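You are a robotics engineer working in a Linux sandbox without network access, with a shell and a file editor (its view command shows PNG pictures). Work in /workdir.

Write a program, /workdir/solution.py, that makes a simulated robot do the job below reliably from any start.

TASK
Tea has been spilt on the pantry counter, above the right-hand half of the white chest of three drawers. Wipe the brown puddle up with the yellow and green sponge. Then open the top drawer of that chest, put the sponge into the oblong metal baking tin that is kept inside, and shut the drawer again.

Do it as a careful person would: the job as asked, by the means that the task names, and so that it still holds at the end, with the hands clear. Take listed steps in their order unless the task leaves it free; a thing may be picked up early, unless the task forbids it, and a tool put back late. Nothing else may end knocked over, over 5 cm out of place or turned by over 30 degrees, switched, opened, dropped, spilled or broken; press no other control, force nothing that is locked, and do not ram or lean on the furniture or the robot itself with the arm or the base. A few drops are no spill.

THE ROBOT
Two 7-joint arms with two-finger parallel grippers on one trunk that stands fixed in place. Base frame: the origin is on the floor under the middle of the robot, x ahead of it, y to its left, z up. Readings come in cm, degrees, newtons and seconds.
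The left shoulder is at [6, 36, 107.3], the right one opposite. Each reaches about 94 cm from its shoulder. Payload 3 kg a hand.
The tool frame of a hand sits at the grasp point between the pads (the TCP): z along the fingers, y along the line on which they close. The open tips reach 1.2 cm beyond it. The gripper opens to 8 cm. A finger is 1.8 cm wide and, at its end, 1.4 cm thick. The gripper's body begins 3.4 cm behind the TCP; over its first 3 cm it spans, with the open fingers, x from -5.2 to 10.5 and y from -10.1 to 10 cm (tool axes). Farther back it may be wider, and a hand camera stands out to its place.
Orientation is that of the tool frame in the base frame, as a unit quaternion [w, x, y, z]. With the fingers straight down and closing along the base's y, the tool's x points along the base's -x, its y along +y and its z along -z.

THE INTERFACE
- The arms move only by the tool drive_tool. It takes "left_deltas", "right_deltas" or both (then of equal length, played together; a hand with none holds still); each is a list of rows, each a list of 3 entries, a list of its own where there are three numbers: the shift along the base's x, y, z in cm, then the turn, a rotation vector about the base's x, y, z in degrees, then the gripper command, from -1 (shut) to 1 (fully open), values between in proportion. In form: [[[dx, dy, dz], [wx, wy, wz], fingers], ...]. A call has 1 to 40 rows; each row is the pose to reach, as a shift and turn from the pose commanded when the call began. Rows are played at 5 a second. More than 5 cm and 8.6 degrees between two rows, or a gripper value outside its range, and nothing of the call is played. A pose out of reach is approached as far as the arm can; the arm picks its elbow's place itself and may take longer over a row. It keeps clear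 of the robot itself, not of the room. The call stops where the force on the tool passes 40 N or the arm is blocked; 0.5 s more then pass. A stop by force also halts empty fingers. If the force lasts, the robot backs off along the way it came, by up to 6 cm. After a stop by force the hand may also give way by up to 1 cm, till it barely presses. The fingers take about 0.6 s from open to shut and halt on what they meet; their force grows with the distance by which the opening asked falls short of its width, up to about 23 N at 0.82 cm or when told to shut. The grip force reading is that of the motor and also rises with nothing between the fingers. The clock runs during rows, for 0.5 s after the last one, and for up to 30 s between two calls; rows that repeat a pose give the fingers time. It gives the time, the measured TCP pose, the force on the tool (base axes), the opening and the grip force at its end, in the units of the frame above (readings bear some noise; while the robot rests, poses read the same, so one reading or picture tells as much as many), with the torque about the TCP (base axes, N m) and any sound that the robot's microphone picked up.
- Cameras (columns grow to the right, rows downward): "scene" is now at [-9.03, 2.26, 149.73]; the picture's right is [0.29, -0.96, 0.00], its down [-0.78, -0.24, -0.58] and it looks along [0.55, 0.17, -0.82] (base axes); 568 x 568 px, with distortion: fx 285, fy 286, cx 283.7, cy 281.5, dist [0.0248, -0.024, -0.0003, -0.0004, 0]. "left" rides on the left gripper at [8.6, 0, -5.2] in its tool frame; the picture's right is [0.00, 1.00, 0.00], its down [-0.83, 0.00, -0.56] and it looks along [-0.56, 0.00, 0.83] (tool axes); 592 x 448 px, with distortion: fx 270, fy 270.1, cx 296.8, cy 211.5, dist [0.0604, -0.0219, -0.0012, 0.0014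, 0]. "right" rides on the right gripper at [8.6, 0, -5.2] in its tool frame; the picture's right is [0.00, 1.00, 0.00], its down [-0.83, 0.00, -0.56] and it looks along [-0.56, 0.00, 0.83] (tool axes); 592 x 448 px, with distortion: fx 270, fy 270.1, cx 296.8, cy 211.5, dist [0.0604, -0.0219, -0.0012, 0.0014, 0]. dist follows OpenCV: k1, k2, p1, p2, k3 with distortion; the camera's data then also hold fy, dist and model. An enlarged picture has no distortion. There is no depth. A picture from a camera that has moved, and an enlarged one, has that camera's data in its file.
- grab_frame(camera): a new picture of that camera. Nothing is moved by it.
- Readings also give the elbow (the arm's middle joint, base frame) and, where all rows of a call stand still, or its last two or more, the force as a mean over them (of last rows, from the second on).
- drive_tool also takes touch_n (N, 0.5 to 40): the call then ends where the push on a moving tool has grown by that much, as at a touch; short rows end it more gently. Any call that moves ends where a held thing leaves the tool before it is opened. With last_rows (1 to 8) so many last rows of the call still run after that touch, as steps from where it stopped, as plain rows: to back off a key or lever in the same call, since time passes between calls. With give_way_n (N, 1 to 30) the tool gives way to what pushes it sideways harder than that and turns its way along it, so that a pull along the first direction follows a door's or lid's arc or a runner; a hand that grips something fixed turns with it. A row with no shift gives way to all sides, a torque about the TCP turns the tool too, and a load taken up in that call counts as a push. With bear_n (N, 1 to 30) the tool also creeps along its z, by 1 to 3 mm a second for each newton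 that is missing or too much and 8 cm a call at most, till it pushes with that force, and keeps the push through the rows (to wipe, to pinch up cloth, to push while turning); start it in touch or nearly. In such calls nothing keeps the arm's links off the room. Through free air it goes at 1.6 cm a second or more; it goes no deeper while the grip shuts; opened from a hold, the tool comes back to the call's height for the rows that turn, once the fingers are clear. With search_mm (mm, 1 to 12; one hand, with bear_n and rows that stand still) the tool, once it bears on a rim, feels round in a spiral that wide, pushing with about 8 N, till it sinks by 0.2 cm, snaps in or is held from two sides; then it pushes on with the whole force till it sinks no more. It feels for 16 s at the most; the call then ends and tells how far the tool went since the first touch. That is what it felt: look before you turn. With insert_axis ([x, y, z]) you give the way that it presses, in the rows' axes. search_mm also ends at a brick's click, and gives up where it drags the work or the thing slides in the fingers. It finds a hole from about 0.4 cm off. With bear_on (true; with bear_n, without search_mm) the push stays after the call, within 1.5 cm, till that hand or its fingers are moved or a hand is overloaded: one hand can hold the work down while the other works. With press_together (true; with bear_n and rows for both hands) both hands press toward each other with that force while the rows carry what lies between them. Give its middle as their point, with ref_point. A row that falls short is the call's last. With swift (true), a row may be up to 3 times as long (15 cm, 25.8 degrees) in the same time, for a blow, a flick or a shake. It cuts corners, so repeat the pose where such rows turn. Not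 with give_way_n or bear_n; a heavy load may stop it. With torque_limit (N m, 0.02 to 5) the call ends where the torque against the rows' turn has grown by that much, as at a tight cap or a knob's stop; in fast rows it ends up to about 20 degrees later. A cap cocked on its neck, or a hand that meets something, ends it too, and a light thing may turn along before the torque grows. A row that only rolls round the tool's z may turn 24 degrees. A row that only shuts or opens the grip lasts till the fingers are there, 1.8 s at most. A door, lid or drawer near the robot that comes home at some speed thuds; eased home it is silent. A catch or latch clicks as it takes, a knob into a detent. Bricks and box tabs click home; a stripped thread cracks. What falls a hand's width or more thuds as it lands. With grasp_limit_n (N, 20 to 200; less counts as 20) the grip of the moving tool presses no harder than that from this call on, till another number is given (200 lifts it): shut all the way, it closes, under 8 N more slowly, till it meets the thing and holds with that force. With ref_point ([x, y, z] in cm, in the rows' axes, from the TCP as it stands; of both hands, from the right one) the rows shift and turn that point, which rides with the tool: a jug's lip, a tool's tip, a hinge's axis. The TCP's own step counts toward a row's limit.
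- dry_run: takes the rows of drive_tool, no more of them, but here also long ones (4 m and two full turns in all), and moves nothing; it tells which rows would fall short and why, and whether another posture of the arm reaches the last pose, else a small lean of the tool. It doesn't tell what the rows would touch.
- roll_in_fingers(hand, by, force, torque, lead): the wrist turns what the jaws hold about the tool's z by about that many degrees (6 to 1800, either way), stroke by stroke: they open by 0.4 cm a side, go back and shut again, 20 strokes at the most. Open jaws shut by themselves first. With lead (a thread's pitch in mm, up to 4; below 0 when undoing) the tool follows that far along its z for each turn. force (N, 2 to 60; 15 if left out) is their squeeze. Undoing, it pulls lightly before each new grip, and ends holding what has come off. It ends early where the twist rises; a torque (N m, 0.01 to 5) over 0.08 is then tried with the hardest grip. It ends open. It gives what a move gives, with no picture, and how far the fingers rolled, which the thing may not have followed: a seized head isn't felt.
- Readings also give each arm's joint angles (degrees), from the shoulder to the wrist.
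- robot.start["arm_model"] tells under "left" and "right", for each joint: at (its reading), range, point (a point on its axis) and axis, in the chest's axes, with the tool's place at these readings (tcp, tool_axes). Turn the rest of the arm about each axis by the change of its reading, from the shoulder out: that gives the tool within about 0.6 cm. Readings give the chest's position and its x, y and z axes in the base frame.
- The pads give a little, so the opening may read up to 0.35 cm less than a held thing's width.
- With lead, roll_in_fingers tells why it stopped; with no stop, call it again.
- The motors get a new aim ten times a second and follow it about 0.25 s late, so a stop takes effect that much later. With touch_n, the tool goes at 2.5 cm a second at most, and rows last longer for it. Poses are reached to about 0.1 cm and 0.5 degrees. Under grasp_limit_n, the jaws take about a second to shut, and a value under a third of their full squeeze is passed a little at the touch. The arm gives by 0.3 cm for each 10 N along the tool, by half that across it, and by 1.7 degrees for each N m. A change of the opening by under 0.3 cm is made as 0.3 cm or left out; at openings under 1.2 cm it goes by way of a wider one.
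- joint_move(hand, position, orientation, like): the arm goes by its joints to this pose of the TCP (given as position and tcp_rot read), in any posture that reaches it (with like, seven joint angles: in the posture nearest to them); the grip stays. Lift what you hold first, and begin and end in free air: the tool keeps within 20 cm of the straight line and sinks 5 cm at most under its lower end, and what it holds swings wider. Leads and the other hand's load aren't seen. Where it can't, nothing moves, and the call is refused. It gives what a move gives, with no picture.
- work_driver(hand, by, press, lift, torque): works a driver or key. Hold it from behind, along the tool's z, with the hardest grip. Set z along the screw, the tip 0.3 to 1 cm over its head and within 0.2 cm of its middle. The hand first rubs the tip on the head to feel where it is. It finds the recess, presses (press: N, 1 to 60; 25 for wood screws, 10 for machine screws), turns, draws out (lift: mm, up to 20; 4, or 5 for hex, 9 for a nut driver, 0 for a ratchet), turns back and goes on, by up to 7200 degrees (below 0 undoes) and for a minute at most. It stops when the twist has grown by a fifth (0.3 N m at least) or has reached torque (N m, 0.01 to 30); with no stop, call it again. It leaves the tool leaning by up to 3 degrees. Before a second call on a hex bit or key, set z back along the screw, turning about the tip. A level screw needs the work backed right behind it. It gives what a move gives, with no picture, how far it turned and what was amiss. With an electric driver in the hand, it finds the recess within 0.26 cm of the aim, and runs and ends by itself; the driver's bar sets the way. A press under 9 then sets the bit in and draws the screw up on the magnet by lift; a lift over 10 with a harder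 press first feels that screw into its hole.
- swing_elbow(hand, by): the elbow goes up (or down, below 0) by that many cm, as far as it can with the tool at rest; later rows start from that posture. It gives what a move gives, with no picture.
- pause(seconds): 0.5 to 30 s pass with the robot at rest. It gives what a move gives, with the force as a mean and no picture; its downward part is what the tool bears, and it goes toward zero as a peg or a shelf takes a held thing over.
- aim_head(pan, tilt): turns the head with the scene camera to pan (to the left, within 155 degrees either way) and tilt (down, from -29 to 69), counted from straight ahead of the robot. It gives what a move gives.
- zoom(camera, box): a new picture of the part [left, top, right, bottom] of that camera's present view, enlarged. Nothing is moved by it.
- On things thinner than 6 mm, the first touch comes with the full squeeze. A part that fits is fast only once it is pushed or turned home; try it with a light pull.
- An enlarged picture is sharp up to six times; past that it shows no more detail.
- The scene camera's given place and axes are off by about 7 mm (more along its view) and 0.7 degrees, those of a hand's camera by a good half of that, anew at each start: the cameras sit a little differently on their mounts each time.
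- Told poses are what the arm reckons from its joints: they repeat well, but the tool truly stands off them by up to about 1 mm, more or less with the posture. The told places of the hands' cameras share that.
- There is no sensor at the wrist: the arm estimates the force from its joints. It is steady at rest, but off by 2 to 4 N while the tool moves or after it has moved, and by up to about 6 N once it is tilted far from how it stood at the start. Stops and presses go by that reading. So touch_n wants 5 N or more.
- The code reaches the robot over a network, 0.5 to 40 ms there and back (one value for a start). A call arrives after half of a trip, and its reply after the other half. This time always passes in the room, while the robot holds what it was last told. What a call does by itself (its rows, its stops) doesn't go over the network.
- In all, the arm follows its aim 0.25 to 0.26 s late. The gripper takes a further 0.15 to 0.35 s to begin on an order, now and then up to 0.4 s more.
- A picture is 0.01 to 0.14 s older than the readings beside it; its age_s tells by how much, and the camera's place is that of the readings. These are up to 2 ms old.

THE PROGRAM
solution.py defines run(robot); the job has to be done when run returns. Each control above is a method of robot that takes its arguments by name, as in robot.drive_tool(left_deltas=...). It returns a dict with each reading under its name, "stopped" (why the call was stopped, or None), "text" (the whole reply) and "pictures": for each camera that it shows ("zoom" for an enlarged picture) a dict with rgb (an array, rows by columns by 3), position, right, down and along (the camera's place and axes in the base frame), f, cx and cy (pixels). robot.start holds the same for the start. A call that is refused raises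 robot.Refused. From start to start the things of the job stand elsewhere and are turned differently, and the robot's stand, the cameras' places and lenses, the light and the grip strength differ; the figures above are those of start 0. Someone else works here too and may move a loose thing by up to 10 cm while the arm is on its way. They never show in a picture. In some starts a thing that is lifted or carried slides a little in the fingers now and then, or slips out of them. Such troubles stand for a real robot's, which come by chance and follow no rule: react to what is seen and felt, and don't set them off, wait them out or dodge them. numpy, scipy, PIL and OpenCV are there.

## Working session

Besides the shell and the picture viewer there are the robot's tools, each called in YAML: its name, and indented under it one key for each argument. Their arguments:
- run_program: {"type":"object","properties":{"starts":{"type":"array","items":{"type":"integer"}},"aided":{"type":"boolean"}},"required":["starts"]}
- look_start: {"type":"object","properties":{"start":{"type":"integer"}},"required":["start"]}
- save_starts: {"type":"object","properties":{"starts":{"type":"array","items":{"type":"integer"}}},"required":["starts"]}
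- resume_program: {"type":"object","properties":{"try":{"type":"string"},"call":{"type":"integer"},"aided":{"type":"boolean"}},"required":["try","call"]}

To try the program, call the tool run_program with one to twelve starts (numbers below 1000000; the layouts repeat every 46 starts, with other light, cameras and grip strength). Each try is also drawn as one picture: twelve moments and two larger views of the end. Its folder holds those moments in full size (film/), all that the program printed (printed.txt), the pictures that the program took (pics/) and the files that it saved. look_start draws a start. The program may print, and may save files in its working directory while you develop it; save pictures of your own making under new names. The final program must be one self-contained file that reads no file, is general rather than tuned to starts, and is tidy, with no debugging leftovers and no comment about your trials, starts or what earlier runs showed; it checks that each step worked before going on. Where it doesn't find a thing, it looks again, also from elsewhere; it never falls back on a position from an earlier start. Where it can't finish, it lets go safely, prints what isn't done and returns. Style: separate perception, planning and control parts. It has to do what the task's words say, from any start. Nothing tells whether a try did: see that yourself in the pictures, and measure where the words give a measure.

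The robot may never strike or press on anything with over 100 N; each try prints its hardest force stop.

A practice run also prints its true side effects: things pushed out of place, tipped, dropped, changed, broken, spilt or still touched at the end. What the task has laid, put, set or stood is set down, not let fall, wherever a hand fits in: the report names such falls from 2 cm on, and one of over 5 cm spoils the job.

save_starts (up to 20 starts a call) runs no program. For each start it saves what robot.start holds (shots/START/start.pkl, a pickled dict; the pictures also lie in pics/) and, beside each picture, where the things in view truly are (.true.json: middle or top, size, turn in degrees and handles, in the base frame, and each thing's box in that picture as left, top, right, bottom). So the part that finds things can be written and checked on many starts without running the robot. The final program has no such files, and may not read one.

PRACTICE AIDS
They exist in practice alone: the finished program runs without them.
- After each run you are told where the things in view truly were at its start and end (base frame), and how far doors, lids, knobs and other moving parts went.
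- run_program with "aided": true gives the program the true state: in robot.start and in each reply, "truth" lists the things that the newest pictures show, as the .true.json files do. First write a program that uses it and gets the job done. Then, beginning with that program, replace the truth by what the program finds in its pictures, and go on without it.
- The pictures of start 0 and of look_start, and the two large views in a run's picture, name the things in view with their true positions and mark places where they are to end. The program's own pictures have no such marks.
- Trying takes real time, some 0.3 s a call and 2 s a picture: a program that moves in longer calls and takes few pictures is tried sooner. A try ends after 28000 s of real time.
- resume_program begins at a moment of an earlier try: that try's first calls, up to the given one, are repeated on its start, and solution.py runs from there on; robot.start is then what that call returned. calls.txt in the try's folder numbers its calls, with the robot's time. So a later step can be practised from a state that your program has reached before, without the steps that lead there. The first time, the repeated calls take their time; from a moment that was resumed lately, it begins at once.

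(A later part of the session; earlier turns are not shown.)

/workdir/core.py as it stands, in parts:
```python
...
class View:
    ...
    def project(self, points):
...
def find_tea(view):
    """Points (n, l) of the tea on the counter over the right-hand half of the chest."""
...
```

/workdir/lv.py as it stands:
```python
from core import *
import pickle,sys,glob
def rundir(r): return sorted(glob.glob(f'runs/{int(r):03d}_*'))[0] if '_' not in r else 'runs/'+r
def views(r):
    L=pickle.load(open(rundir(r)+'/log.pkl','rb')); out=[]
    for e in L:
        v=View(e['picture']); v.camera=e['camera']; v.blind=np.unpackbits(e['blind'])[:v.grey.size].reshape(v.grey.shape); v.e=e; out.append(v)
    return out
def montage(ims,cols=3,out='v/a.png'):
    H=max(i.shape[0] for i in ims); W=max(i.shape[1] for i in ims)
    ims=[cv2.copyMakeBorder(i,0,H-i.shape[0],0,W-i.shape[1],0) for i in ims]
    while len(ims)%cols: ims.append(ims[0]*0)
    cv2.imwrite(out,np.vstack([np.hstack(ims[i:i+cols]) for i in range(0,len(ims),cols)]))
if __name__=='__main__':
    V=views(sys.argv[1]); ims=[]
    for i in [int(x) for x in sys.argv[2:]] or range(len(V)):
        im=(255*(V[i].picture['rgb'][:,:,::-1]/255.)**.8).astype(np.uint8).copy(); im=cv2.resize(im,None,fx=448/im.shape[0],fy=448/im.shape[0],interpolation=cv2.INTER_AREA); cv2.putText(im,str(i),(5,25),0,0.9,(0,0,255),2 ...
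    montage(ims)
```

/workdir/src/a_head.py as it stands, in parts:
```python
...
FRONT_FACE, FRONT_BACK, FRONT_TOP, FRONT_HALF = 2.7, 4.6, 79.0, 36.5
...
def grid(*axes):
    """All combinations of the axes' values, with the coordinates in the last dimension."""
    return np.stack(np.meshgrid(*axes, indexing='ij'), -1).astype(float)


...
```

run_program:
  starts: [13,19,20,24,9,10,11,12,14,15]
  aided: true

```text
start 13: the program ran to its end; ended at 243 s after 101 calls; force stops 0; side effects: none; picture: runs/021_start13/film.png
truly, at the start (base frame, cm): sponge middle [66.5, 25.5, 89.1]; top pantry drawer middle [67.5, 32.3, 67.0], slid to 0.0 (shut 0.0, open 29.6); loaf pan middle [94.3, 24.4, 64.4], turned -41.0 degrees; black tea box middle [50.8, 48.7, 90.3], turned -130.0 degrees; wooden tray middle [56.0, 51.1, 90.4], turned -135.0 degrees; lemon tea box middle [58.5, 56.4, 90.3], turned -133.0 degrees; chai tea box middle [44.1, 55.4, 90.3], turned -136.0 degrees; kettle switch middle [75.7, 34.2, 91.3], turned to 0.0 degrees (shut 0.0, open 14.0); mint tea box middle [51.8, 63.1, 90.3], turned -139.0 degrees; kettle lid middle [86.3, 31.0, 109.0], turned to -0.0 degrees (shut 0.0, open 82.0); kettle plug middle [84.9, 55.2, 103.0], turned -45.0 degrees; kettle middle [84.3, 29.1, 98.9], turned -135.0 degrees; kettle cord middle [87.9, 41.8, 89.7]; kettle base middle [86.5, 31.3, 88.6], turned -135.0 degrees
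truly, at the end (base frame, cm): sponge middle [91.0, 19.4, 65.8]; top pantry drawer middle [67.5, 32.3, 67.0], slid to 0.0 (shut 0.0, open 29.6); loaf pan middle [94.3, 24.4, 64.4], turned -41.0 degrees; chai tea box middle [44.1, 55.4, 90.3], turned -136.0 degrees; black tea box middle [50.8, 48.7, 90.3], turned -130.0 degrees; microwave timer dial middle [61.0, -54.8, 101.2], turned to 0.0 degrees (shut 0.0, open 180.0); microwave start button middle [60.3, -56.6, 94.9], slid to -0.0 (shut 0.0, open 0.3); wooden tray middle [56.0, 51.1, 90.4], turned -135.0 degrees; mint tea box middle [51.8, 63.1, 90.3], turned -139.0 degrees; microwave stop button middle [62.9, -54.0, 94.9], slid to -0.0 (shut 0.0, open 0.3); lemon tea box middle [58.5, 56.4, 90.3], turned -133.0 degrees; slotted wooden block middle [52.8, -72.7, 97.5], turned -139.0 degrees
truly, parts that move: top pantry drawer slides from 0 (shut) to 296 (open) mm: 0 at the start, 0 to 226.6 on the way, 0 at the end; kettle switch turns from 0 (shut) to 14 (open) degrees: 0 at the start, 0 to 0 on the way, 0 at the end; kettle lid turns from 0 (shut) to 82 (open) degrees: -0 at the start, -0 to -0 on the way, -0 at the end; microwave door turns from 0 (shut) to 95 (open) degrees: 0 at the start, 0 to 0 on the way, 0 at the end; microwave timer dial turns from 0 (shut) to 180 (open) degrees: 0 at the start, 0 to 0 on the way, 0 at the end; microwave start button slides from 0 (shut) to 3 (open) mm: -0 at the start, -0 to -0 on the way, -0 at the end; microwave stop button slides from 0 (shut) to 3 (open) mm: -0 at the start, -0 to -0 on the way, -0 at the end; rice cooker cook button slides from 0 (shut) to 3 (open) mm: -0 at the start, -0 to -0 on the way, -0 at the end
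Done.

start 19: the program ran to its end; ended at 252 s after 101 calls; force stops 0; side effects: sponge was let fall 2 cm into its place; picture: runs/021_start19/film.png
truly, at the start (base frame, cm): sponge middle [70.6, 15.3, 89.1]; top pantry drawer middle [74.5, 25.2, 67.0], slid to 0.0 (shut 0.0, open 29.6); loaf pan middle [102.5, 16.1, 64.4], turned 134.0 degrees; black tea box middle [57.9, 41.6, 90.3], turned -130.0 degrees; chai tea box middle [51.2, 48.4, 90.3], turned -136.0 degrees; wooden tray middle [63.1, 44.0, 90.4], turned -135.0 degrees; lemon tea box middle [65.5, 49.3, 90.3], turned -133.0 degrees; mint tea box middle [58.8, 56.0, 90.3], turned -139.0 degrees; kettle switch middle [82.8, 27.2, 91.3], turned to 0.0 degrees (shut 0.0, open 14.0)
truly, at the end (base frame, cm): sponge middle [99.9, 10.9, 66.8]; top pantry drawer middle [74.5, 25.2, 67.0], slid to 0.0 (shut 0.0, open 29.6); loaf pan middle [102.5, 16.1, 64.4], turned 134.0 degrees; chai tea box middle [51.2, 48.4, 90.3], turned -136.0 degrees; black tea box middle [57.9, 41.6, 90.3], turned -130.0 degrees; wooden tray middle [63.1, 44.0, 90.4], turned -135.0 degrees; mint tea box middle [58.8, 56.0, 90.3], turned -139.0 degrees; lemon tea box middle [65.5, 49.3, 90.3], turned -133.0 degrees; microwave timer dial middle [68.1, -61.9, 101.2], turned to 0.0 degrees (shut 0.0, open 180.0)
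truly, parts that move: top pantry drawer slides from 0 (shut) to 296 (open) mm: 0 at the start, 0 to 290.1 on the way, 0 at the end; kettle switch turns from 0 (shut) to 14 (open) degrees: 0 at the start, 0 to 0 on the way, 0 at the end; microwave timer dial turns from 0 (shut) to 180 (open) degrees: 0 at the start, 0 to 0 on the way, 0 at the end; microwave stop button slides from 0 (shut) to 3 (open) mm: -0 at the start, -0 to -0 on the way, -0 at the end; microwave start button slides from 0 (shut) to 3 (open) mm: -0 at the start, -0 to -0 on the way, -0 at the end; microwave door turns from 0 (shut) to 95 (open) degrees: 0 at the start, 0 to 0 on the way, 0 at the end; toaster browning dial turns from 0 (shut) to 250 (open) degrees: 100 at the start, 100 to 100 on the way, 100 at the end; kettle lid turns from 0 (shut) to 82 (open) degrees: -0 at the start, -0 to -0 on the way, -0 at the end
Done.

start 20: the program ran to its end; ended at 245 s after 100 calls; force stops 0; side effects: sponge was let fall 2 cm into its place; picture: runs/021_start20/film.png
truly, at the start (base frame, cm): sponge middle [73.5, 18.4, 89.1]; top pantry drawer middle [74.5, 25.3, 67.0], slid to 0.0 (shut 0.0, open 29.6); loaf pan middle [101.5, 16.0, 64.4], turned -32.0 degrees; black tea box middle [57.9, 41.7, 90.3], turned -130.0 degrees; wooden tray middle [63.1, 44.0, 90.4], turned -135.0 degrees; chai tea box middle [51.2, 48.4, 90.3], turned -136.0 degrees; lemon tea box middle [65.5, 49.3, 90.3], turned -133.0 degrees; mint tea box middle [58.8, 56.0, 90.3], turned -139.0 degrees; kettle switch middle [82.8, 27.2, 91.3], turned to 0.0 degrees (shut 0.0, open 14.0); kettle lid middle [93.3, 24.0, 109.0], turned to -0.0 degrees (shut 0.0, open 82.0); kettle plug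 middle [91.9, 48.1, 103.0], turned -45.0 degrees; kettle middle [91.3, 22.0, 98.9], turned -135.0 degrees; microwave door middle [84.4, -48.3, 98.7], turned to 0.0 degrees (shut 0.0, open 95.0)
truly, at the end (base frame, cm): sponge middle [99.8, 11.0, 63.4]; top pantry drawer middle [74.5, 25.3, 67.0], slid to 0.0 (shut 0.0, open 29.6); loaf pan middle [101.5, 16.0, 64.4], turned -32.0 degrees; chai tea box middle [51.2, 48.4, 90.3], turned -136.0 degrees; black tea box middle [57.9, 41.7, 90.3], turned -130.0 degrees; wooden tray middle [63.1, 44.0, 90.4], turned -135.0 degrees; mint tea box middle [58.8, 56.0, 90.3], turned -139.0 degrees; lemon tea box middle [65.5, 49.3, 90.3], turned -133.0 degrees; microwave timer dial middle [68.1, -61.9, 101.2], turned to 0.0 degrees (shut 0.0, open 180.0); microwave start button middle [67.4, -63.7, 94.9], slid to -0.0 (shut 0.0, open 0.3)
truly, parts that move: top pantry drawer slides from 0 (shut) to 296 (open) mm: 0 at the start, 0 to 290.2 on the way, 0 at the end; kettle switch turns from 0 (shut) to 14 (open) degrees: 0 at the start, 0 to 0 on the way, 0 at the end; kettle lid turns from 0 (shut) to 82 (open) degrees: -0 at the start, -0 to -0 on the way, -0 at the end; microwave door turns from 0 (shut) to 95 (open) degrees: 0 at the start, 0 to 0 on the way, 0 at the end; microwave timer dial turns from 0 (shut) to 180 (open) degrees: 0 at the start, 0 to 0 on the way, 0 at the end; microwave stop button slides from 0 (shut) to 3 (open) mm: -0 at the start, -0 to -0 on the way, -0 at the end; microwave start button slides from 0 (shut) to 3 (open) mm: -0 at the start, -0 to -0 on the way, -0 at the end; rice cooker cook button slides from 0 (shut) to 3 (open) mm: -0 at the start, -0 to -0 on the way, -0 at the end
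Done.

start 24: the program ran to its end; ended at 251 s after 102 calls; force stops 0; side effects: none; picture: runs/021_start24/film.png
truly, at the start (base frame, cm): sponge middle [73.5, 18.4, 89.1]; top pantry drawer middle [74.5, 25.2, 67.0], slid to 0.0 (shut 0.0, open 29.6); loaf pan middle [99.6, 18.4, 64.4], turned 144.0 degrees; black tea box middle [57.9, 41.6, 90.3], turned -130.0 degrees; chai tea box middle [51.2, 48.4, 90.3], turned -136.0 degrees; wooden tray middle [63.1, 44.0, 90.4], turned -135.0 degrees; lemon tea box middle [65.5, 49.3, 90.3], turned -133.0 degrees; mint tea box middle [58.8, 56.0, 90.3], turned -139.0 degrees; kettle switch middle [82.8, 27.2, 91.3], turned to 0.0 degrees (shut 0.0, open 14.0); kettle lid middle [93.3, 24.0, 109.0], turned to -0.0 degrees (shut 0.0, open 82.0); kettle plug middle [91.9, 48.1, 103.0], turned -45.0 degrees
truly, at the end (base frame, cm): sponge middle [99.0, 17.6, 63.4]; top pantry drawer middle [74.5, 25.2, 67.0], slid to 0.0 (shut 0.0, open 29.6); loaf pan middle [99.6, 18.4, 64.4], turned 144.0 degrees; chai tea box middle [51.2, 48.4, 90.3], turned -136.0 degrees; black tea box middle [57.9, 41.6, 90.3], turned -130.0 degrees; mint tea box middle [58.8, 56.0, 90.3], turned -139.0 degrees; wooden tray middle [63.1, 44.0, 90.4], turned -135.0 degrees; microwave timer dial middle [68.1, -61.9, 101.2], turned to 0.0 degrees (shut 0.0, open 180.0); lemon tea box middle [65.5, 49.3, 90.3], turned -133.0 degrees
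truly, parts that move: top pantry drawer slides from 0 (shut) to 296 (open) mm: 0 at the start, 0 to 290.4 on the way, 0 at the end; kettle switch turns from 0 (shut) to 14 (open) degrees: 0 at the start, 0 to 0 on the way, 0 at the end; kettle lid turns from 0 (shut) to 82 (open) degrees: -0 at the start, -0 to -0 on the way, -0 at the end; microwave timer dial turns from 0 (shut) to 180 (open) degrees: 0 at the start, 0 to 0 on the way, 0 at the end; microwave door turns from 0 (shut) to 95 (open) degrees: 0 at the start, 0 to 0 on the way, 0 at the end; microwave stop button slides from 0 (shut) to 3 (open) mm: -0 at the start, -0 to -0 on the way, -0 at the end; microwave start button slides from 0 (shut) to 3 (open) mm: -0 at the start, -0 to -0 on the way, -0 at the end; rice cooker cook button slides from 0 (shut) to 3 (open) mm: -0 at the start, -0 to -0 on the way, -0 at the end
Done.

start 9: the program ran to its end; ended at 238 s after 103 calls; force stops 0; side effects: none; picture: runs/021_start9/film.png
truly, at the start (base frame, cm): sponge middle [72.9, 15.2, 89.1]; top pantry drawer middle [74.5, 25.3, 67.0], slid to 0.0 (shut 0.0, open 29.6); loaf pan middle [96.4, 16.1, 64.4], turned -135.0 degrees; black tea box middle [57.9, 41.7, 90.3], turned -130.0 degrees; chai tea box middle [51.2, 48.4, 90.3], turned -136.0 degrees; wooden tray middle [63.1, 44.0, 90.4], turned -135.0 degrees; lemon tea box middle [65.5, 49.3, 90.3], turned -133.0 degrees; mint tea box middle [58.8, 56.0, 90.3], turned -139.0 degrees; kettle switch middle [82.8, 27.2, 91.3], turned to 0.0 degrees (shut 0.0, open 14.0); microwave door middle [84.4, -48.3, 98.7], turned to 0.0 degrees (shut 0.0, open 95.0); kettle plug middle [91.9, 48.1, 103.0], turned -45.0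 degrees; toaster browning dial middle [99.8, -27.1, 91.3], turned to 100.0 degrees (shut 0.0, open 250.0); toaster cancel button middle [102.5, -21.7, 91.3], slid to -0.0 (shut 0.0, open 0.2); kettle lid middle [93.3, 24.0, 109.0], turned to -0.0 degrees (shut 0.0, open 82.0)
truly, at the end (base frame, cm): sponge middle [93.9, 18.3, 63.4]; top pantry drawer middle [74.5, 25.3, 67.0], slid to 0.0 (shut 0.0, open 29.6); loaf pan middle [96.4, 16.1, 64.4], turned -135.0 degrees; chai tea box middle [51.2, 48.4, 90.3], turned -136.0 degrees; black tea box middle [57.9, 41.7, 90.3], turned -130.0 degrees; mint tea box middle [58.8, 56.0, 90.3], turned -139.0 degrees; wooden tray middle [63.1, 44.0, 90.4], turned -135.0 degrees; microwave timer dial middle [68.1, -61.9, 101.2], turned to 0.0 degrees (shut 0.0, open 180.0); lemon tea box middle [65.5, 49.3, 90.3], turned -133.0 degrees; microwave start button middle [67.4, -63.7, 94.9], slid to -0.0 (shut 0.0, open 0.3)
truly, parts that move: top pantry drawer slides from 0 (shut) to 296 (open) mm: 0 at the start, 0 to 290.9 on the way, 0 at the end; kettle switch turns from 0 (shut) to 14 (open) degrees: 0 at the start, 0 to 0 on the way, 0 at the end; microwave door turns from 0 (shut) to 95 (open) degrees: 0 at the start, 0 to 0 on the way, 0 at the end; toaster browning dial turns from 0 (shut) to 250 (open) degrees: 100 at the start, 100 to 100 on the way, 100 at the end; toaster cancel button slides from 0 (shut) to 2 (open) mm: -0 at the start, -0 to -0 on the way, -0 at the end; kettle lid turns from 0 (shut) to 82 (open) degrees: -0 at the start, -0 to -0 on the way, -0 at the end; microwave stop button slides from 0 (shut) to 3 (open) mm: -0 at the start, -0 to -0 on the way, -0 at the end; microwave timer dial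 turns from 0 (shut) to 180 (open) degrees: 0 at the start, 0 to 0 on the way, 0 at the end
Done.

start 10: the program ran to its end; ended at 543 s after 160 calls; force stops 0; side effects: none; picture: runs/021_start10/film.png
truly, at the start (base frame, cm): sponge middle [66.0, 14.5, 89.1]; top pantry drawer middle [71.0, 21.7, 67.0], slid to 0.0 (shut 0.0, open 29.6); loaf pan middle [92.9, 12.6, 64.4], turned -135.0 degrees; black tea box middle [54.4, 38.1, 90.3], turned -130.0 degrees; chai tea box middle [47.7, 44.8, 90.3], turned -136.0 degrees; wooden tray middle [59.5, 40.5, 90.4], turned -135.0 degrees; lemon tea box middle [62.0, 45.8, 90.3], turned -133.0 degrees; mint tea box middle [55.3, 52.5, 90.3], turned -139.0 degrees; microwave door middle [80.9, -51.8, 98.7], turned to 0.0 degrees (shut 0.0, open 95.0); kettle switch middle [79.3, 23.6, 91.3], turned to 0.0 degrees (shut 0.0, open 14.0); toaster browning dial middle [96.3, -30.6, 91.3], turned to 100.0 degrees (shut 0.0, open 250.0); toaster cancel button middle [98.9, -25.2, 91.3], slid to -0.0 (shut 0.0, open 0.2)
truly, at the end (base frame, cm): sponge middle [70.0, 11.2, 89.1]; top pantry drawer middle [71.0, 21.7, 67.0], slid to 0.0 (shut 0.0, open 29.6); loaf pan middle [92.9, 12.6, 64.4], turned -135.0 degrees; chai tea box middle [47.7, 44.8, 90.3], turned -136.0 degrees; black tea box middle [54.4, 38.1, 90.3], turned -130.0 degrees; mint tea box middle [55.3, 52.5, 90.3], turned -139.0 degrees; wooden tray middle [59.5, 40.5, 90.4], turned -135.0 degrees; lemon tea box middle [62.0, 45.8, 90.3], turned -133.0 degrees; microwave stop button middle [66.4, -64.6, 94.9], slid to -0.0 (shut 0.0, open 0.3)
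truly, parts that move: top pantry drawer slides from 0 (shut) to 296 (open) mm: 0 at the start, 0 to 0 on the way, 0 at the end; microwave door turns from 0 (shut) to 95 (open) degrees: 0 at the start, 0 to 0 on the way, 0 at the end; kettle switch turns from 0 (shut) to 14 (open) degrees: 0 at the start, 0 to 0 on the way, 0 at the end; toaster browning dial turns from 0 (shut) to 250 (open) degrees: 100 at the start, 100 to 100 on the way, 100 at the end; toaster cancel button slides from 0 (shut) to 2 (open) mm: -0 at the start, -0 to -0 on the way, -0 at the end; microwave timer dial turns from 0 (shut) to 180 (open) degrees: 0 at the start, 0 to 0 on the way, 0 at the end; microwave stop button slides from 0 (shut) to 3 (open) mm: -0 at the start, -0 to -0 on the way, -0 at the end; microwave start button slides from 0 (shut) to 3 (open) mm: -0 at the start, -0 to -0 on the way, -0 at the end
Setback: the sponge could not be taken.
Setback: the sponge could not be taken.
Setback: the sponge could not be taken.
Setback: the sponge could not be taken.
Setback: the sponge could not be taken.
Not done: wipe up the tea (several tries came to nothing); open the drawer; put the sponge into the tin; shut the drawer.

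start 11: the program ran to its end; ended at 238 s after 101 calls; force stops 0; side effects: none; picture: runs/021_start11/film.png
truly, at the start (base frame, cm): sponge middle [72.9, 14.9, 89.1]; top pantry drawer middle [74.5, 25.3, 67.0], slid to 0.0 (shut 0.0, open 29.6); loaf pan middle [96.4, 16.1, 64.4], turned -135.0 degrees; black tea box middle [57.9, 41.7, 90.3], turned -130.0 degrees; chai tea box middle [51.2, 48.4, 90.3], turned -136.0 degrees; wooden tray middle [63.1, 44.0, 90.4], turned -135.0 degrees; lemon tea box middle [65.5, 49.3, 90.3], turned -133.0 degrees; mint tea box middle [58.8, 56.0, 90.3], turned -139.0 degrees; kettle switch middle [82.8, 27.2, 91.3], turned to 0.0 degrees (shut 0.0, open 14.0)
truly, at the end (base frame, cm): sponge middle [94.1, 18.9, 63.4]; top pantry drawer middle [74.5, 25.3, 67.0], slid to 0.0 (shut 0.0, open 29.6); loaf pan middle [96.4, 16.1, 64.4], turned -135.0 degrees; chai tea box middle [51.2, 48.4, 90.3], turned -136.0 degrees; black tea box middle [57.9, 41.7, 90.3], turned -130.0 degrees; mint tea box middle [58.8, 56.0, 90.3], turned -139.0 degrees; wooden tray middle [63.1, 44.0, 90.4], turned -135.0 degrees; microwave timer dial middle [68.1, -61.9, 101.2], turned to 0.0 degrees (shut 0.0, open 180.0); lemon tea box middle [65.5, 49.3, 90.3], turned -133.0 degrees
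truly, parts that move: top pantry drawer slides from 0 (shut) to 296 (open) mm: 0 at the start, 0 to 290.1 on the way, 0 at the end; kettle switch turns from 0 (shut) to 14 (open) degrees: 0 at the start, 0 to 0 on the way, 0 at the end; microwave timer dial turns from 0 (shut) to 180 (open) degrees: 0 at the start, 0 to 0 on the way, 0 at the end; microwave door turns from 0 (shut) to 95 (open) degrees: 0 at the start, 0 to 0 on the way, 0 at the end; microwave stop button slides from 0 (shut) to 3 (open) mm: -0 at the start, -0 to -0 on the way, -0 at the end; microwave start button slides from 0 (shut) to 3 (open) mm: -0 at the start, -0 to -0 on the way, -0 at the end; kettle lid turns from 0 (shut) to 82 (open) degrees: -0 at the start, -0 to -0 on the way, -0 at the end; rice cooker cook button slides from 0 (shut) to 3 (open) mm: -0 at the start, -0 to -0 on the way, -0 at the end
Done.

start 12: the program ran to its end; ended at 277 s after 115 calls; force stops 0; side effects: none; picture: runs/021_start12/film.png
truly, at the start (base frame, cm): sponge middle [72.4, 15.3, 89.1]; top pantry drawer middle [74.5, 25.2, 67.0], slid to 0.0 (shut 0.0, open 29.6); loaf pan middle [96.4, 16.1, 64.4], turned -135.0 degrees; black tea box middle [57.9, 41.6, 90.3], turned -130.0 degrees; chai tea box middle [51.2, 48.4, 90.3], turned -136.0 degrees; wooden tray middle [63.1, 44.0, 90.4], turned -135.0 degrees; lemon tea box middle [65.5, 49.3, 90.3], turned -133.0 degrees; mint tea box middle [58.8, 56.0, 90.3], turned -139.0 degrees; kettle plug middle [91.9, 48.1, 103.0], turned -45.0 degrees; kettle switch middle [82.8, 27.2, 91.3], turned to 0.0 degrees (shut 0.0, open 14.0); kettle lid middle [93.3, 24.0, 109.0], turned to -0.0 degrees (shut 0.0, open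 82.0)
truly, at the end (base frame, cm): sponge middle [95.7, 17.0, 63.4]; top pantry drawer middle [74.5, 25.2, 67.0], slid to 0.0 (shut 0.0, open 29.6); loaf pan middle [96.4, 16.1, 64.4], turned -135.0 degrees; chai tea box middle [51.2, 48.4, 90.3], turned -136.0 degrees; black tea box middle [57.9, 41.6, 90.3], turned -130.0 degrees; mint tea box middle [58.8, 56.0, 90.3], turned -139.0 degrees; wooden tray middle [63.1, 44.0, 90.4], turned -135.0 degrees; lemon tea box middle [65.5, 49.3, 90.3], turned -133.0 degrees; microwave timer dial middle [68.1, -61.9, 101.2], turned to 0.0 degrees (shut 0.0, open 180.0)
truly, parts that move: top pantry drawer slides from 0 (shut) to 296 (open) mm: 0 at the start, 0 to 290.8 on the way, 0 at the end; kettle switch turns from 0 (shut) to 14 (open) degrees: 0 at the start, 0 to 0 on the way, 0 at the end; kettle lid turns from 0 (shut) to 82 (open) degrees: -0 at the start, -0 to -0 on the way, -0 at the end; microwave timer dial turns from 0 (shut) to 180 (open) degrees: 0 at the start, 0 to 0 on the way, 0 at the end; microwave door turns from 0 (shut) to 95 (open) degrees: 0 at the start, 0 to 0 on the way, 0 at the end; microwave stop button slides from 0 (shut) to 3 (open) mm: -0 at the start, -0 to -0 on the way, -0 at the end; microwave start button slides from 0 (shut) to 3 (open) mm: -0 at the start, -0 to -0 on the way, -0 at the end; rice cooker cook button slides from 0 (shut) to 3 (open) mm: -0 at the start, -0 to -0 on the way, -0 at the end
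Done.

start 14: the program ran to its end; ended at 244 s after 116 calls; force stops 0; side effects: none; picture: runs/021_start14/film.png
truly, at the start (base frame, cm): sponge middle [62.7, -18.9, 89.1]; top pantry drawer middle [70.6, -14.9, 67.0], slid to 0.0 (shut 0.0, open 29.6); loaf pan middle [79.6, -36.8, 64.4], turned 180.0 degrees; toaster cancel button middle [57.1, -67.8, 91.3], slid to -0.0 (shut 0.0, open 0.2); rice cooker cook button middle [79.4, -52.2, 100.0], slid to -0.0 (shut 0.0, open 0.3); toaster browning dial middle [51.4, -69.7, 91.3], turned to 100.0 degrees (shut 0.0, open 250.0); kettle lid middle [83.0, -29.1, 109.0], turned to -0.0 degrees (shut 0.0, open 82.0); kettle middle [80.2, -29.0, 98.9], turned 180.0 degrees; rice cooker stop button middle [85.4, -51.5, 100.0], slid to -0.0 (shut 0.0, open 0.3); toaster lever middle [58.3, -78.7, 100.1], slid to -0.0 (shut 0.0, open 7.6); microwave door middle [25.5, -73.8, 98.7], turned to 0.0 degrees (shut 0.0, open 95.0); kettle switch middle [77.8, -19.3, 91.3], turned to 0.0 degrees (shut 0.0, open 14.0); rice cooker lid middle [84.0, -64.9, 112.5], turned to -0.0 degrees (shut 0.0, open 88.0); kettle base middle [83.3, -29.0, 88.6], turned 180.0 degrees
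truly, at the end (base frame, cm): sponge middle [62.4, -21.5, 89.1]; top pantry drawer middle [70.6, -14.9, 67.0], slid to -0.0 (shut 0.0, open 29.6); loaf pan middle [79.6, -36.8, 64.4], turned 180.0 degrees; microwave door middle [25.5, -73.8, 98.7], turned to 0.0 degrees (shut 0.0, open 95.0); toaster browning dial middle [51.4, -69.7, 91.3], turned to 100.0 degrees (shut 0.0, open 250.0); toaster cancel button middle [57.1, -67.8, 91.3], slid to -0.0 (shut 0.0, open 0.2); microwave timer dial middle [4.4, -71.9, 101.2], turned to 0.0 degrees (shut 0.0, open 180.0); dutch oven middle [22.6, -88.5, 116.1], turned -180.0 degrees; microwave stop button middle [6.3, -72.6, 94.9], slid to -0.0 (shut 0.0, open 0.3)
truly, parts that move: top pantry drawer slides from 0 (shut) to 296 (open) mm: 0 at the start, 0 to 293.9 on the way, -0 at the end; toaster cancel button slides from 0 (shut) to 2 (open) mm: -0 at the start, -0 to -0 on the way, -0 at the end; rice cooker cook button slides from 0 (shut) to 3 (open) mm: -0 at the start, -0 to -0 on the way, -0 at the end; toaster browning dial turns from 0 (shut) to 250 (open) degrees: 100 at the start, 100 to 100 on the way, 100 at the end; kettle lid turns from 0 (shut) to 82 (open) degrees: -0 at the start, -0 to -0 on the way, -0 at the end; rice cooker stop button slides from 0 (shut) to 3 (open) mm: -0 at the start, -0 to -0 on the way, -0 at the end; toaster lever slides from 0 (shut) to 76 (open) mm: -0 at the start, -0 to -0 on the way, -0 at the end; microwave door turns from 0 (shut) to 95 (open) degrees: 0 at the start, 0 to 0 on the way, 0 at the end
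Setback: the right arm left its route.
Not done: open the drawer (several tries came to nothing); put the sponge into the tin.

start 15: the program ran to its end; ended at 253 s after 108 calls; force stops 0; side effects: none; picture: runs/021_start15/film.png
truly, at the start (base frame, cm): sponge middle [64.6, 22.3, 89.1]; top pantry drawer middle [67.5, 32.3, 67.0], slid to 0.0 (shut 0.0, open 29.6); loaf pan middle [89.4, 23.1, 64.4], turned -135.0 degrees; black tea box middle [50.8, 48.7, 90.3], turned -130.0 degrees; chai tea box middle [44.1, 55.4, 90.3], turned -136.0 degrees; wooden tray middle [56.0, 51.1, 90.4], turned -135.0 degrees; lemon tea box middle [58.5, 56.4, 90.3], turned -133.0 degrees; mint tea box middle [51.8, 63.1, 90.3], turned -139.0 degrees; kettle lid middle [86.3, 31.0, 109.0], turned to -0.0 degrees (shut 0.0, open 82.0); kettle middle [84.3, 29.1, 98.9], turned -135.0 degrees; kettle switch middle [75.7, 34.2, 91.3], turned to 0.0 degrees (shut 0.0, open 14.0); rice cooker cook button middle [100.1, 12.2, 100.0], slid to -0.0 (shut 0.0, open 0.3); toaster cancel button middle [95.4, -14.6, 91.3], slid to -0.0 (shut 0.0, open 0.2); toaster browning dial middle [92.7, -20.0, 91.3], turned to 100.0 degrees (shut 0.0, open 250.0)
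truly, at the end (base frame, cm): sponge middle [86.6, 25.8, 63.4]; top pantry drawer middle [67.5, 32.3, 67.0], slid to 0.0 (shut 0.0, open 29.6); loaf pan middle [89.4, 23.1, 64.4], turned -135.0 degrees; chai tea box middle [44.1, 55.4, 90.3], turned -136.0 degrees; black tea box middle [50.8, 48.7, 90.3], turned -130.0 degrees; microwave timer dial middle [61.0, -54.8, 101.2], turned to 0.0 degrees (shut 0.0, open 180.0); microwave start button middle [60.3, -56.6, 94.9], slid to -0.0 (shut 0.0, open 0.3); wooden tray middle [56.0, 51.1, 90.4], turned -135.0 degrees; mint tea box middle [51.8, 63.1, 90.3], turned -139.0 degrees; microwave stop button middle [62.9, -54.0, 94.9], slid to -0.0 (shut 0.0, open 0.3); lemon tea box middle [58.5, 56.4, 90.3], turned -133.0 degrees; slotted wooden block middle [52.8, -72.7, 97.5], turned -139.0 degrees
truly, parts that move: top pantry drawer slides from 0 (shut) to 296 (open) mm: 0 at the start, 0 to 222 on the way, 0 at the end; kettle lid turns from 0 (shut) to 82 (open) degrees: -0 at the start, -0 to -0 on the way, -0 at the end; kettle switch turns from 0 (shut) to 14 (open) degrees: 0 at the start, 0 to 0 on the way, 0 at the end; rice cooker cook button slides from 0 (shut) to 3 (open) mm: -0 at the start, -0 to -0 on the way, -0 at the end; toaster cancel button slides from 0 (shut) to 2 (open) mm: -0 at the start, -0 to -0 on the way, -0 at the end; toaster browning dial turns from 0 (shut) to 250 (open) degrees: 100 at the start, 100 to 100 on the way, 100 at the end; microwave door turns from 0 (shut) to 95 (open) degrees: 0 at the start, 0 to 0 on the way, 0 at the end; microwave timer dial turns from 0 (shut) to 180 (open) degrees: 0 at the start, 0 to 0 on the way, 0 at the end
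Done.
```

```bash
cd /workdir; sed -n '14,75p' runs/021_start10/trace.txt | grep -v follow | cut -c1-150; echo; echo 14; grep -n "" runs/021_start14/trace.txt | sed -n '/pull_handle/,$p' | cut -c1-170 | head -60
```

```text
  view 2 #12 right views
base (-49.48 35.01 0.00 yaw -44.9)
  view 3 #13 right views
  tea 51.8 cm2 (array([  5.5, -21.1]), array([18.9,  1.9]))
  view 4 #14 right views
  sponge ('(7.43 -1.47 89.10 yaw 11.3)', array([9. , 6.2, 3.2]))
plan right take_sponge None
plan left take_sponge None
plan right free_sponge 0.1 in 3s (7.2 -1.5 96.8|0.25 0.05 -0.97|11) (7.2 -1.5 89.8|0.54 0.11 -0.83|11) (7.2 -1.5 92.8|0.54 0.11 -0.83|11) (7.6 -6.5 92
  #16 42s r (7.1 -1.6 96.9|0.26 0.05 -0.97|12) w7.6/0.1 F[-1, 0, -3] q[30, 41, 12, 79, -5, 47, -15]  
  view 5 #17 right grasp
  sponge ('(7.51 -1.28 89.10 yaw 11.3)', array([9. , 6.2, 3.2]))
  #18 46s r (7.3 -1.3 89.9|0.54 0.11 -0.83|11) w7.6/0.0 F[-2, 0, -1] q[24, 44, 18, 94, -1, 12, -22] {'touch_n': 7} 
  view 6 #19 right grasp
  match 0.95
  #20 48s r (7.2 -1.3 89.9|0.54 0.11 -0.83|11) w3.4/9.0 F[-1, -2, 2] q[24, 44, 18, 94, -1, 12, -22]  
  TRUTH sponge #21 [ 7.4 -1.4 91.7]
  #21 49s r (7.1 -1.6 92.7|0.54 0.10 -0.83|11) w3.4/8.1 F[1, 1, -1] q[24, 41, 18, 95, -1, 14, -21]  
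  TRUTH sponge #22 [ 8.  -6.4 90.8]
  #22 51s r (7.7 -6.4 91.9|0.56 0.00 -0.83|0) w3.4/8.6 F[-1, 1, 0] q[28, 42, 10, 92, -1, 12, -12]  
  TRUTH sponge #23 [ 7.9 -6.4 89.2]
  #23 53s r (7.7 -6.5 90.0|0.55 0.01 -0.83|0) w3.4/8.8 F[0, -1, 3] q[27, 44, 10, 92, -1, 11, -12] {'touch_n': 5} 
  #24 55s r (7.7 -6.5 89.8|0.55 0.00 -0.84|0) w8.0/0.1 F[0, 0, 0] q[28, 45, 10, 92, -1, 12, -12]  
  #25 56s r (7.7 -6.5 96.8|0.55 0.00 -0.84|0) w8.0/0.0 F[-1, 0, -3] q[27, 38, 11, 92, -1, 18, -11]  
plan right views 0.1 in 0s (-5.5 -14.0 104.7|0.21 -0.00 -0.98|-0) (-5.5 -14.0 104.7|0.21 -0.00 -0.98|-0)
  #27 60s r (-5.4 -14.0 104.7|0.22 -0.00 -0.98|-0) w8.0/0.0 F[0, -1, 1] q[18, 18, 10, 102, 1, 48, -17]  
  view 7 #28 right views
  sponge ('(7.45 -6.82 89.10 yaw 180.0)', array([9. , 6.2, 3.2]))
plan right take_sponge None
plan left take_sponge None
plan right free_sponge 0.1 in 2s (7.0 -6.8 96.8|0.26 -0.00 -0.97|-0) (7.0 -6.8 89.8|0.53 -0.00 -0.85|-0) (7.0 -6.8 93.0|0.53 -0.00 -0.85|-0) (7.9 -6.6
  #30 80s r (7.1 -6.8 96.8|0.26 0.00 -0.97|0) w7.6/0.1 F[0, 1, -1] q[28, 42, 10, 77, -5, 47, -7]  
  view 8 #31 right grasp
  sponge ('(7.75 -6.53 89.10 yaw 180.0)', array([9. , 6.2, 3.2]))
  #32 84s r (7.3 -6.5 89.9|0.54 -0.00 -0.84|-0) w7.6/0.2 F[0, 0, -2] q[26, 44, 11, 92, -5, 12, -8] {'touch_n': 7} 
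  view 9 #33 right grasp
  match 0.94
  #34 86s r (7.4 -6.5 89.9|0.54 -0.01 -0.84|-0) w3.3/9.8 F[0, 1, 1] q[27, 44, 11, 92, -5, 12, -7]  
  TRUTH sponge #35 [ 7.5 -6.9 91.7]
  #35 87s r (7.0 -6.9 92.8|0.53 0.00 -0.85|-0) w3.3/9.3 F[0, 0, -2] q[25, 41, 12, 93, -5, 15, -9]  
  TRUTH sponge #36 [ 8.  -6.4 90.8]
  #36 88s r (7.6 -6.5 92.0|0.53 0.00 -0.85|0) w3.3/9.2 F[-1, 1, -2] q[26, 42, 12, 92, -5, 15, -8]  
  TRUTH sponge #37 [ 8.  -6.4 89.8]
  #37 90s r (7.6 -6.5 90.9|0.53 0.00 -0.85|0) w3.3/9.0 F[0, 1, -2] q[26, 44, 12, 92, -5, 14, -8] {'touch_n': 5} stopped in row 5 (right hand): the for
  TRUTH sponge #38 [ 7.8 -6.4 89.1]
  #38 92s r (7.6 -6.5 90.9|0.53 0.00 -0.85|0) w8.0/0.1 F[1, 1, -1] q[26, 44, 12, 92, -5, 14, -8]  
  #39 93s r (7.5 -6.6 96.9|0.53 0.00 -0.85|-0) w8.0/0.0 F[2, 1, 0] q[25, 38, 13, 92, -4, 19, -8]  
plan right views 0.1 in 0s (-5.5 -14.0 104.7|0.21 -0.00 -0.98|-0) (-5.5 -14.0 104.7|0.21 -0.00 -0.98|-0)
  #41 96s r (-5.4 -14.0 104.8|0.22 -0.01 -0.98|-0) w8.0/0.0 F[0, -2, 1] q[16, 18, 14, 101, -1, 49, -16]  
  view 10 #42 right views
  sponge ('(7.45 -6.68 89.10 yaw 180.0)', array([9. , 6.2, 3.2]))
plan right take_sponge None
plan left take_sponge None
plan right take_sponge None
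plan left take_sponge None
plan right take_sponge None
plan left take_sponge None
Setback: the sponge could not be taken.

14
53:plan right pull_handle 18.3 in 1s (-4.8 20.5 72.3|0.92 -0.03 -0.40|88) (0.7 20.3 69.9|0.92 -0.03 -0.40|88) (-8.3 20.3 69.9|0.92 -0.03 -0.40|88) (-12.0 20.4 71.5|0.92 -
54:plan left pull_handle 18.7 in 1s (-4.8 20.1 72.3|0.92 0.03 -0.40|-88) (0.7 20.3 69.9|0.92 0.03 -0.40|-88) (-8.3 20.3 69.9|0.92 0.03 -0.40|-88) (-12.0 20.2 71.5|0.92 0.
55:  #37 follow right [[48, 13, -10, 145, -55, 52, 41], [64, 49, -10, 114, -112, 52, 75]]
56:  #38 91s r (-4.8 20.4 72.3|0.92 -0.02 -0.40|89) w2.2/0.3 F[3, 7, 3] q[62, 48, -8, 114, -113, 53, 74]  
57:  #39 93s r (-2.6 20.4 71.3|0.92 -0.03 -0.39|89) w2.2/0.1 F[1, 7, 2] q[60, 51, -8, 111, -114, 52, 74] {'touch_n': 8} 
58:  #40 96s r (0.5 20.3 70.0|0.92 -0.03 -0.40|88) w2.2/0.0 F[1, 7, 3] q[58, 55, -9, 105, -116, 50, 73] {'touch_n': 6} stopped in row 14 (right hand): the force on the to
59:  #41 97s r (0.4 20.3 70.0|0.92 -0.03 -0.40|88) w2.2/0.1 F[1, 7, 2] q[58, 55, -9, 106, -116, 50, 73]  
60:  #42 99s r (0.4 20.3 70.0|0.91 -0.03 -0.41|88) w1.1/43.5 F[2, 7, 4] q[58, 54, -9, 106, -116, 50, 73] {'give_way_n': 5} 
61:  TRUTH loaf pan #43 [ 16.2 -21.7  64.4]
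62:  #43 103s r (-8.2 20.3 70.1|0.91 -0.03 -0.40|88) w1.1/44.2 F[9, 9, 2] q[63, 50, -5, 116, -112, 56, 76] {'touch_n': 34} 
63:  #44 104s r (-8.5 20.3 70.0|0.91 -0.03 -0.40|88) w1.1/44.1 F[10, 10, 2] q[63, 50, -5, 116, -112, 57, 76] {'touch_n': 10} 
64:  #45 106s r (-8.5 20.3 70.0|0.92 -0.03 -0.40|89) w2.2/0.0 F[1, 6, 2] q[64, 50, -5, 116, -112, 57, 76]  
65:  #46 108s r (-12.6 20.4 71.6|0.92 -0.03 -0.40|88) w2.2/0.1 F[0, 7, 1] q[66, 46, -3, 122, -108, 60, 77]  
66:plan right views 1.3 in 0s (-13.8 -19.9 96.3|-0.09 0.00 -1.00|-0) (-13.8 -19.9 96.3|-0.09 0.00 -1.00|-0)
67:  #49 follow right [[67, 7, -10, 148, -70, 50, 52], [50, -34, -51, 157, -31, 55, 26]]
68:  #50 116s r (-13.7 -20.0 96.2|-0.09 -0.00 -1.00|-1) w8.0/0.0 F[1, 0, 0] q[47, -32, -48, 157, -28, 55, 24]  
69:  view 8 #51 right views
70:  opening 8.90000000000001
71:plan right hook_front 4.7 in 1s (-1.7 14.2 82.8|0.31 -0.00 -0.95|-0) (-1.7 14.2 77.8|0.31 -0.00 -0.95|-0) (-23.2 14.2 77.8|0.31 -0.00 -0.95|-0) (-21.7 14.2 77.8|0.31 -
72:  #53 follow right [[49, 5, -19, 135, -26, 27, 47], [50, 27, -13, 128, -23, 13, 61]]
73:  #54 125s r (-1.7 14.1 82.8|0.31 -0.00 -0.95|0) w0.0/34.2 F[1, 2, 2] q[50, 27, -14, 128, -23, 13, 60]  
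74:  #55 127s r (-1.7 14.2 77.8|0.31 -0.00 -0.95|0) w0.0/33.8 F[1, 3, 1] q[51, 35, -15, 126, -23, 7, 62] {'touch_n': 8} 
75:  TRUTH loaf pan #56 [ -4.2 -21.7  64.4]
76:  #56 136s r (-22.9 14.2 77.9|0.30 0.00 -0.95|-0) w0.0/33.6 F[9, 2, 1] q[96, 26, -39, 152, -24, -1, 85] {'touch_n': 34} 
77:  #57 137s r (-23.3 14.2 78.0|0.31 -0.00 -0.95|0) w0.0/34.3 F[10, 1, 5] q[98, 26, -40, 152, -24, -2, 85] {'touch_n': 10} 
78:  #58 139s r (-22.0 14.3 83.7|0.31 -0.00 -0.95|0) w0.0/34.0 F[2, 4, 1] q[102, 14, -49, 153, -32, 9, 86]  
79:plan right views 1.0 in 0s (-13.9 -19.5 96.3|-0.09 0.00 -1.00|-1) (-13.9 -19.5 96.3|-0.09 0.00 -1.00|-1)
80:  #60 follow right [[50, -34, -50, 157, -31, 56, 26]]
81:  #61 144s r (-13.8 -19.5 96.3|-0.09 0.01 -1.00|-1) w8.0/0.2 F[2, 2, 1] q[47, -32, -48, 157, -28, 55, 24]  
82:  view 9 #62 right views
83:  opening 27.900000000000027
84:plan right hook_front 0.3 in 2s (-20.7 11.4 82.8|-0.01 -0.00 -1.00|1) (-20.7 11.4 77.8|-0.01 -0.00 -1.00|1) (-23.2 11.4 77.8|-0.01 -0.00 -1.00|1) (-21.7 11.4 77.8|-0.0
85:  #64 follow right [[66, 10, -15, 151, 9, 20, 42]]
86:  #65 150s r (-20.7 11.4 82.8|-0.01 -0.00 -1.00|0) w0.0/32.1 F[1, -2, 2] q[68, 10, -17, 151, 10, 20, 41]  
87:  #66 153s r (-20.7 11.4 77.8|-0.00 0.00 -1.00|0) w0.0/32.0 F[2, 1, 2] q[63, 20, -10, 149, 17, 12, 36] {'touch_n': 8} 
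88:  #67 155s r (-23.1 11.4 77.8|-0.00 -0.01 -1.00|0) w0.0/32.1 F[1, 1, 2] q[66, 18, -10, 152, 17, 11, 39] {'touch_n': 34} 
89:  #68 155s r (-23.2 11.4 77.8|-0.01 0.01 -1.00|0) w0.0/31.9 F[4, 1, 2] q[64, 18, -9, 152, 18, 11, 37] {'touch_n': 10} 
90:  #69 157s r (-21.8 11.4 83.8|-0.01 0.01 -1.00|0) w0.0/31.7 F[1, 0, 1] q[68, 8, -16, 152, 8, 21, 44]  
91:plan right views 0.8 in 0s (-13.9 -20.0 96.4|-0.09 0.00 -1.00|-1) (-13.9 -20.0 96.4|-0.09 0.00 -1.00|-1)
92:  #71 follow right [[49, -34, -50, 157, -30, 56, 26]]
93:  #72 161s r (-13.9 -19.9 96.5|-0.09 0.00 -1.00|-1) w8.0/0.0 F[0, 2, 0] q[46, -32, -47, 158, -28, 55, 24]  
94:  view 10 #73 right views
95:  opening 27.900000000000027
96:plan right hook_front 0.3 in 2s (-20.7 11.4 82.8|-0.00 -0.00 -1.00|0) (-20.7 11.4 77.8|-0.00 -0.00 -1.00|0) (-23.2 11.4 77.8|-0.00 -0.00 -1.00|0) (-21.7 11.4 77.8|-0.0
97:  #75 follow right [[63, 10, -13, 151, 7, 20, 44]]
98:  #76 166s r (-20.6 11.4 82.8|-0.00 -0.00 -1.00|0) w0.0/23.8 F[2, 1, 0] q[64, 10, -14, 151, 8, 20, 43]  
99:  #77 169s r (-20.8 11.4 77.8|-0.00 -0.00 -1.00|0) w0.0/24.0 F[2, 0, 1] q[61, 19, -9, 149, 14, 12, 38] {'touch_n': 8} 
100:  #78 170s r (-23.2 11.4 77.8|-0.00 -0.00 -1.00|0) w0.0/24.2 F[1, 1, 0] q[63, 18, -8, 152, 14, 11, 41] {'touch_n': 34} 
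101:  #79 171s r (-23.2 11.4 77.7|-0.00 -0.00 -1.00|0) w0.0/24.5 F[0, 0, 0] q[63, 18, -8, 152, 14, 11, 41] {'touch_n': 10} 
102:  #80 172s r (-21.8 11.4 83.8|-0.00 -0.00 -1.00|0) w0.0/23.6 F[1, 1, 1] q[66, 8, -14, 152, 5, 21, 46]  
103:plan right views 0.8 in 0s (-13.9 -19.9 96.5|-0.09 0.00 -1.00|-0) (-13.9 -19.9 96.5|-0.09 0.00 -1.00|-0)
104:  #82 follow right [[49, -34, -50, 157, -30, 56, 25]]
105:  #83 178s r (-14.0 -19.9 96.5|-0.09 -0.01 -1.00|-0) w8.0/0.1 F[1, -2, 0] q[46, -33, -47, 158, -28, 55, 24]  
106:  view 11 #84 right views
107:  opening 27.900000000000027
108:plan right hook_front 0.3 in 1s (-20.7 11.9 82.8|0.00 0.00 -1.00|0) (-20.7 11.9 77.8|0.00 0.00 -1.00|0) (-23.2 11.9 77.8|0.00 0.00 -1.00|0) (-21.7 11.9 77.8|0.00 0.00
109:  #86 follow right [[66, 10, -15, 150, 7, 19, 44]]
110:  #87 183s r (-20.7 11.8 82.8|0.00 0.00 -1.00|0) w0.0/30.6 F[2, 1, -1] q[64, 10, -14, 150, 7, 20, 44]  
111:  #88 186s r (-20.7 11.8 77.8|0.00 0.01 -1.00|0) w0.0/30.1 F[1, 4, 2] q[60, 20, -8, 149, 14, 12, 39] {'touch_n': 8} 
112:  #89 187s r (-23.1 11.9 77.8|0.00 0.00 -1.00|0) w0.0/30.2 F[2, 1, 0] q[63, 18, -8, 151, 13, 11, 42] {'touch_n': 34} 
```

```bash
cd /workdir; export OMP_NUM_THREADS=1; python3 - <<'E'
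from lv import *
def im(v,g=.7): return np.ascontiguousarray((255*(v.picture['rgb'][:,:,::-1]/255.)**g).astype(np.uint8))
v=views('021_start10')[3]; a=im(v); t=find_tea(v)
for p in v.project(np.c_[t,np.full(len(t),87.5)])[::3].astype(int): a[p[1],p[0]]=(255,0,255)
w=views('021_start14')[9]; b=im(w)
for o,c in((27.9,(0,0,255)),(29.4,(0,255,0))):
    for p in w.project(grid([FRONT_BACK-o],np.linspace(-31,31,63),[79]).reshape(-1,3)).astype(int): cv2.circle(b,tuple(p),1,c)
ims=[a,b]
for r in '021_start13','021_start19','021_start20','021_start24':
    V=[v for v in views(r) if v.e['caller']=='views']; ims.append(im(V[-2],.6))
montage(ims)
E
grep -h "plan.*take_sponge\|TRUTH sponge" runs/021_start13/trace.txt | tail -9 | cut -c1-330; grep -h "plan.*take_sponge\|TRUTH sponge" runs/021_start19/trace.txt | tail -9| cut -c1-330;  grep -n "plan.*_sponge\|Setback\|match\|  sponge" runs/021_start12/trace.txt | cut -c1-100
```

```text
plan right take_sponge None
  TRUTH sponge #64 [ 8.  -6.7 91.2]
  TRUTH sponge #65 [ -2.5 -25.9  94.4]
  TRUTH sponge #67 [ -2.5 -25.9  72.5]
  TRUTH sponge #68 [  0.9 -25.4  72.6]
  TRUTH sponge #69 [  1.  -25.3  66.5]
  TRUTH sponge #73 [  0.7 -25.5  65.9]
  TRUTH sponge #88 [ 21.7 -25.6  65.8]
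  TRUTH sponge #89 [ 23.4 -25.6  65.8]
  TRUTH sponge #71 [ 7.9 -6.7 94.2]
  TRUTH sponge #72 [ -4.8 -25.8  94.5]
  TRUTH sponge #74 [ -4.9 -25.9  74.8]
  TRUTH sponge #75 [ -3.5 -26.1  74.8]
  TRUTH sponge #76 [ -3.4 -26.2  66.6]
  TRUTH sponge #80 [ -3.7 -26.5  66. ]
  TRUTH sponge #82 [ -5.4 -27.9  66.8]
  TRUTH sponge #92 [ 21.7 -27.8  66.8]
  TRUTH sponge #93 [ 23.7 -27.8  66.8]
19:  sponge ('(7.23 -5.72 89.10 yaw 85.6)', array([9. , 6.2, 3.2]))
20:plan right take_sponge None
21:plan left take_sponge None
22:plan right free_sponge 29.5 in 3s (7.0 -8.7 97.2|0.24 -0.27 -0.93|-94) (7.0 -8.7 90.2|0.23 -0.47 
23:plan left free_sponge 1.6 in 3s (7.4 -3.6 96.9|0.01 0.12 -0.99|-94) (7.4 -3.6 89.9|0.01 0.12 -0.9
28:  sponge ('(7.51 -5.76 89.10 yaw 85.6)', array([9. , 6.2, 3.2]))
31:  match 0.98
46:  sponge ('(7.77 -6.60 89.10 yaw 4.2)', array([9. , 6.2, 3.2]))
47:plan left take_sponge 15.2 in 4s (6.5 -6.7 97.0|0.26 0.02 -0.97|4) (6.5 -6.7 90.0|0.53 0.04 -0.85
48:plan right take_sponge 39.2 in 4s (6.5 -6.7 97.1|0.26 0.03 -0.97|4) (6.5 -6.7 90.1|0.53 0.05 -0.8
52:  sponge ('(7.85 -6.47 89.10 yaw 3.6)', array([9. , 6.2, 3.2]))
55:  match 0.98
107:  sponge ('(7.82 -6.52 89.10 yaw 0.0)', array([9. , 6.2, 3.2]))
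108:plan right take_sponge 10.9 in 7s (4.6 -6.5 96.9|0.19 -0.03 -0.98|-0) (4.6 -6.5 89.9|0.19 -0.03 
112:  sponge ('(7.83 -6.52 89.10 yaw 180.0)', array([9. , 6.2, 3.2]))
115:  match 0.64
```

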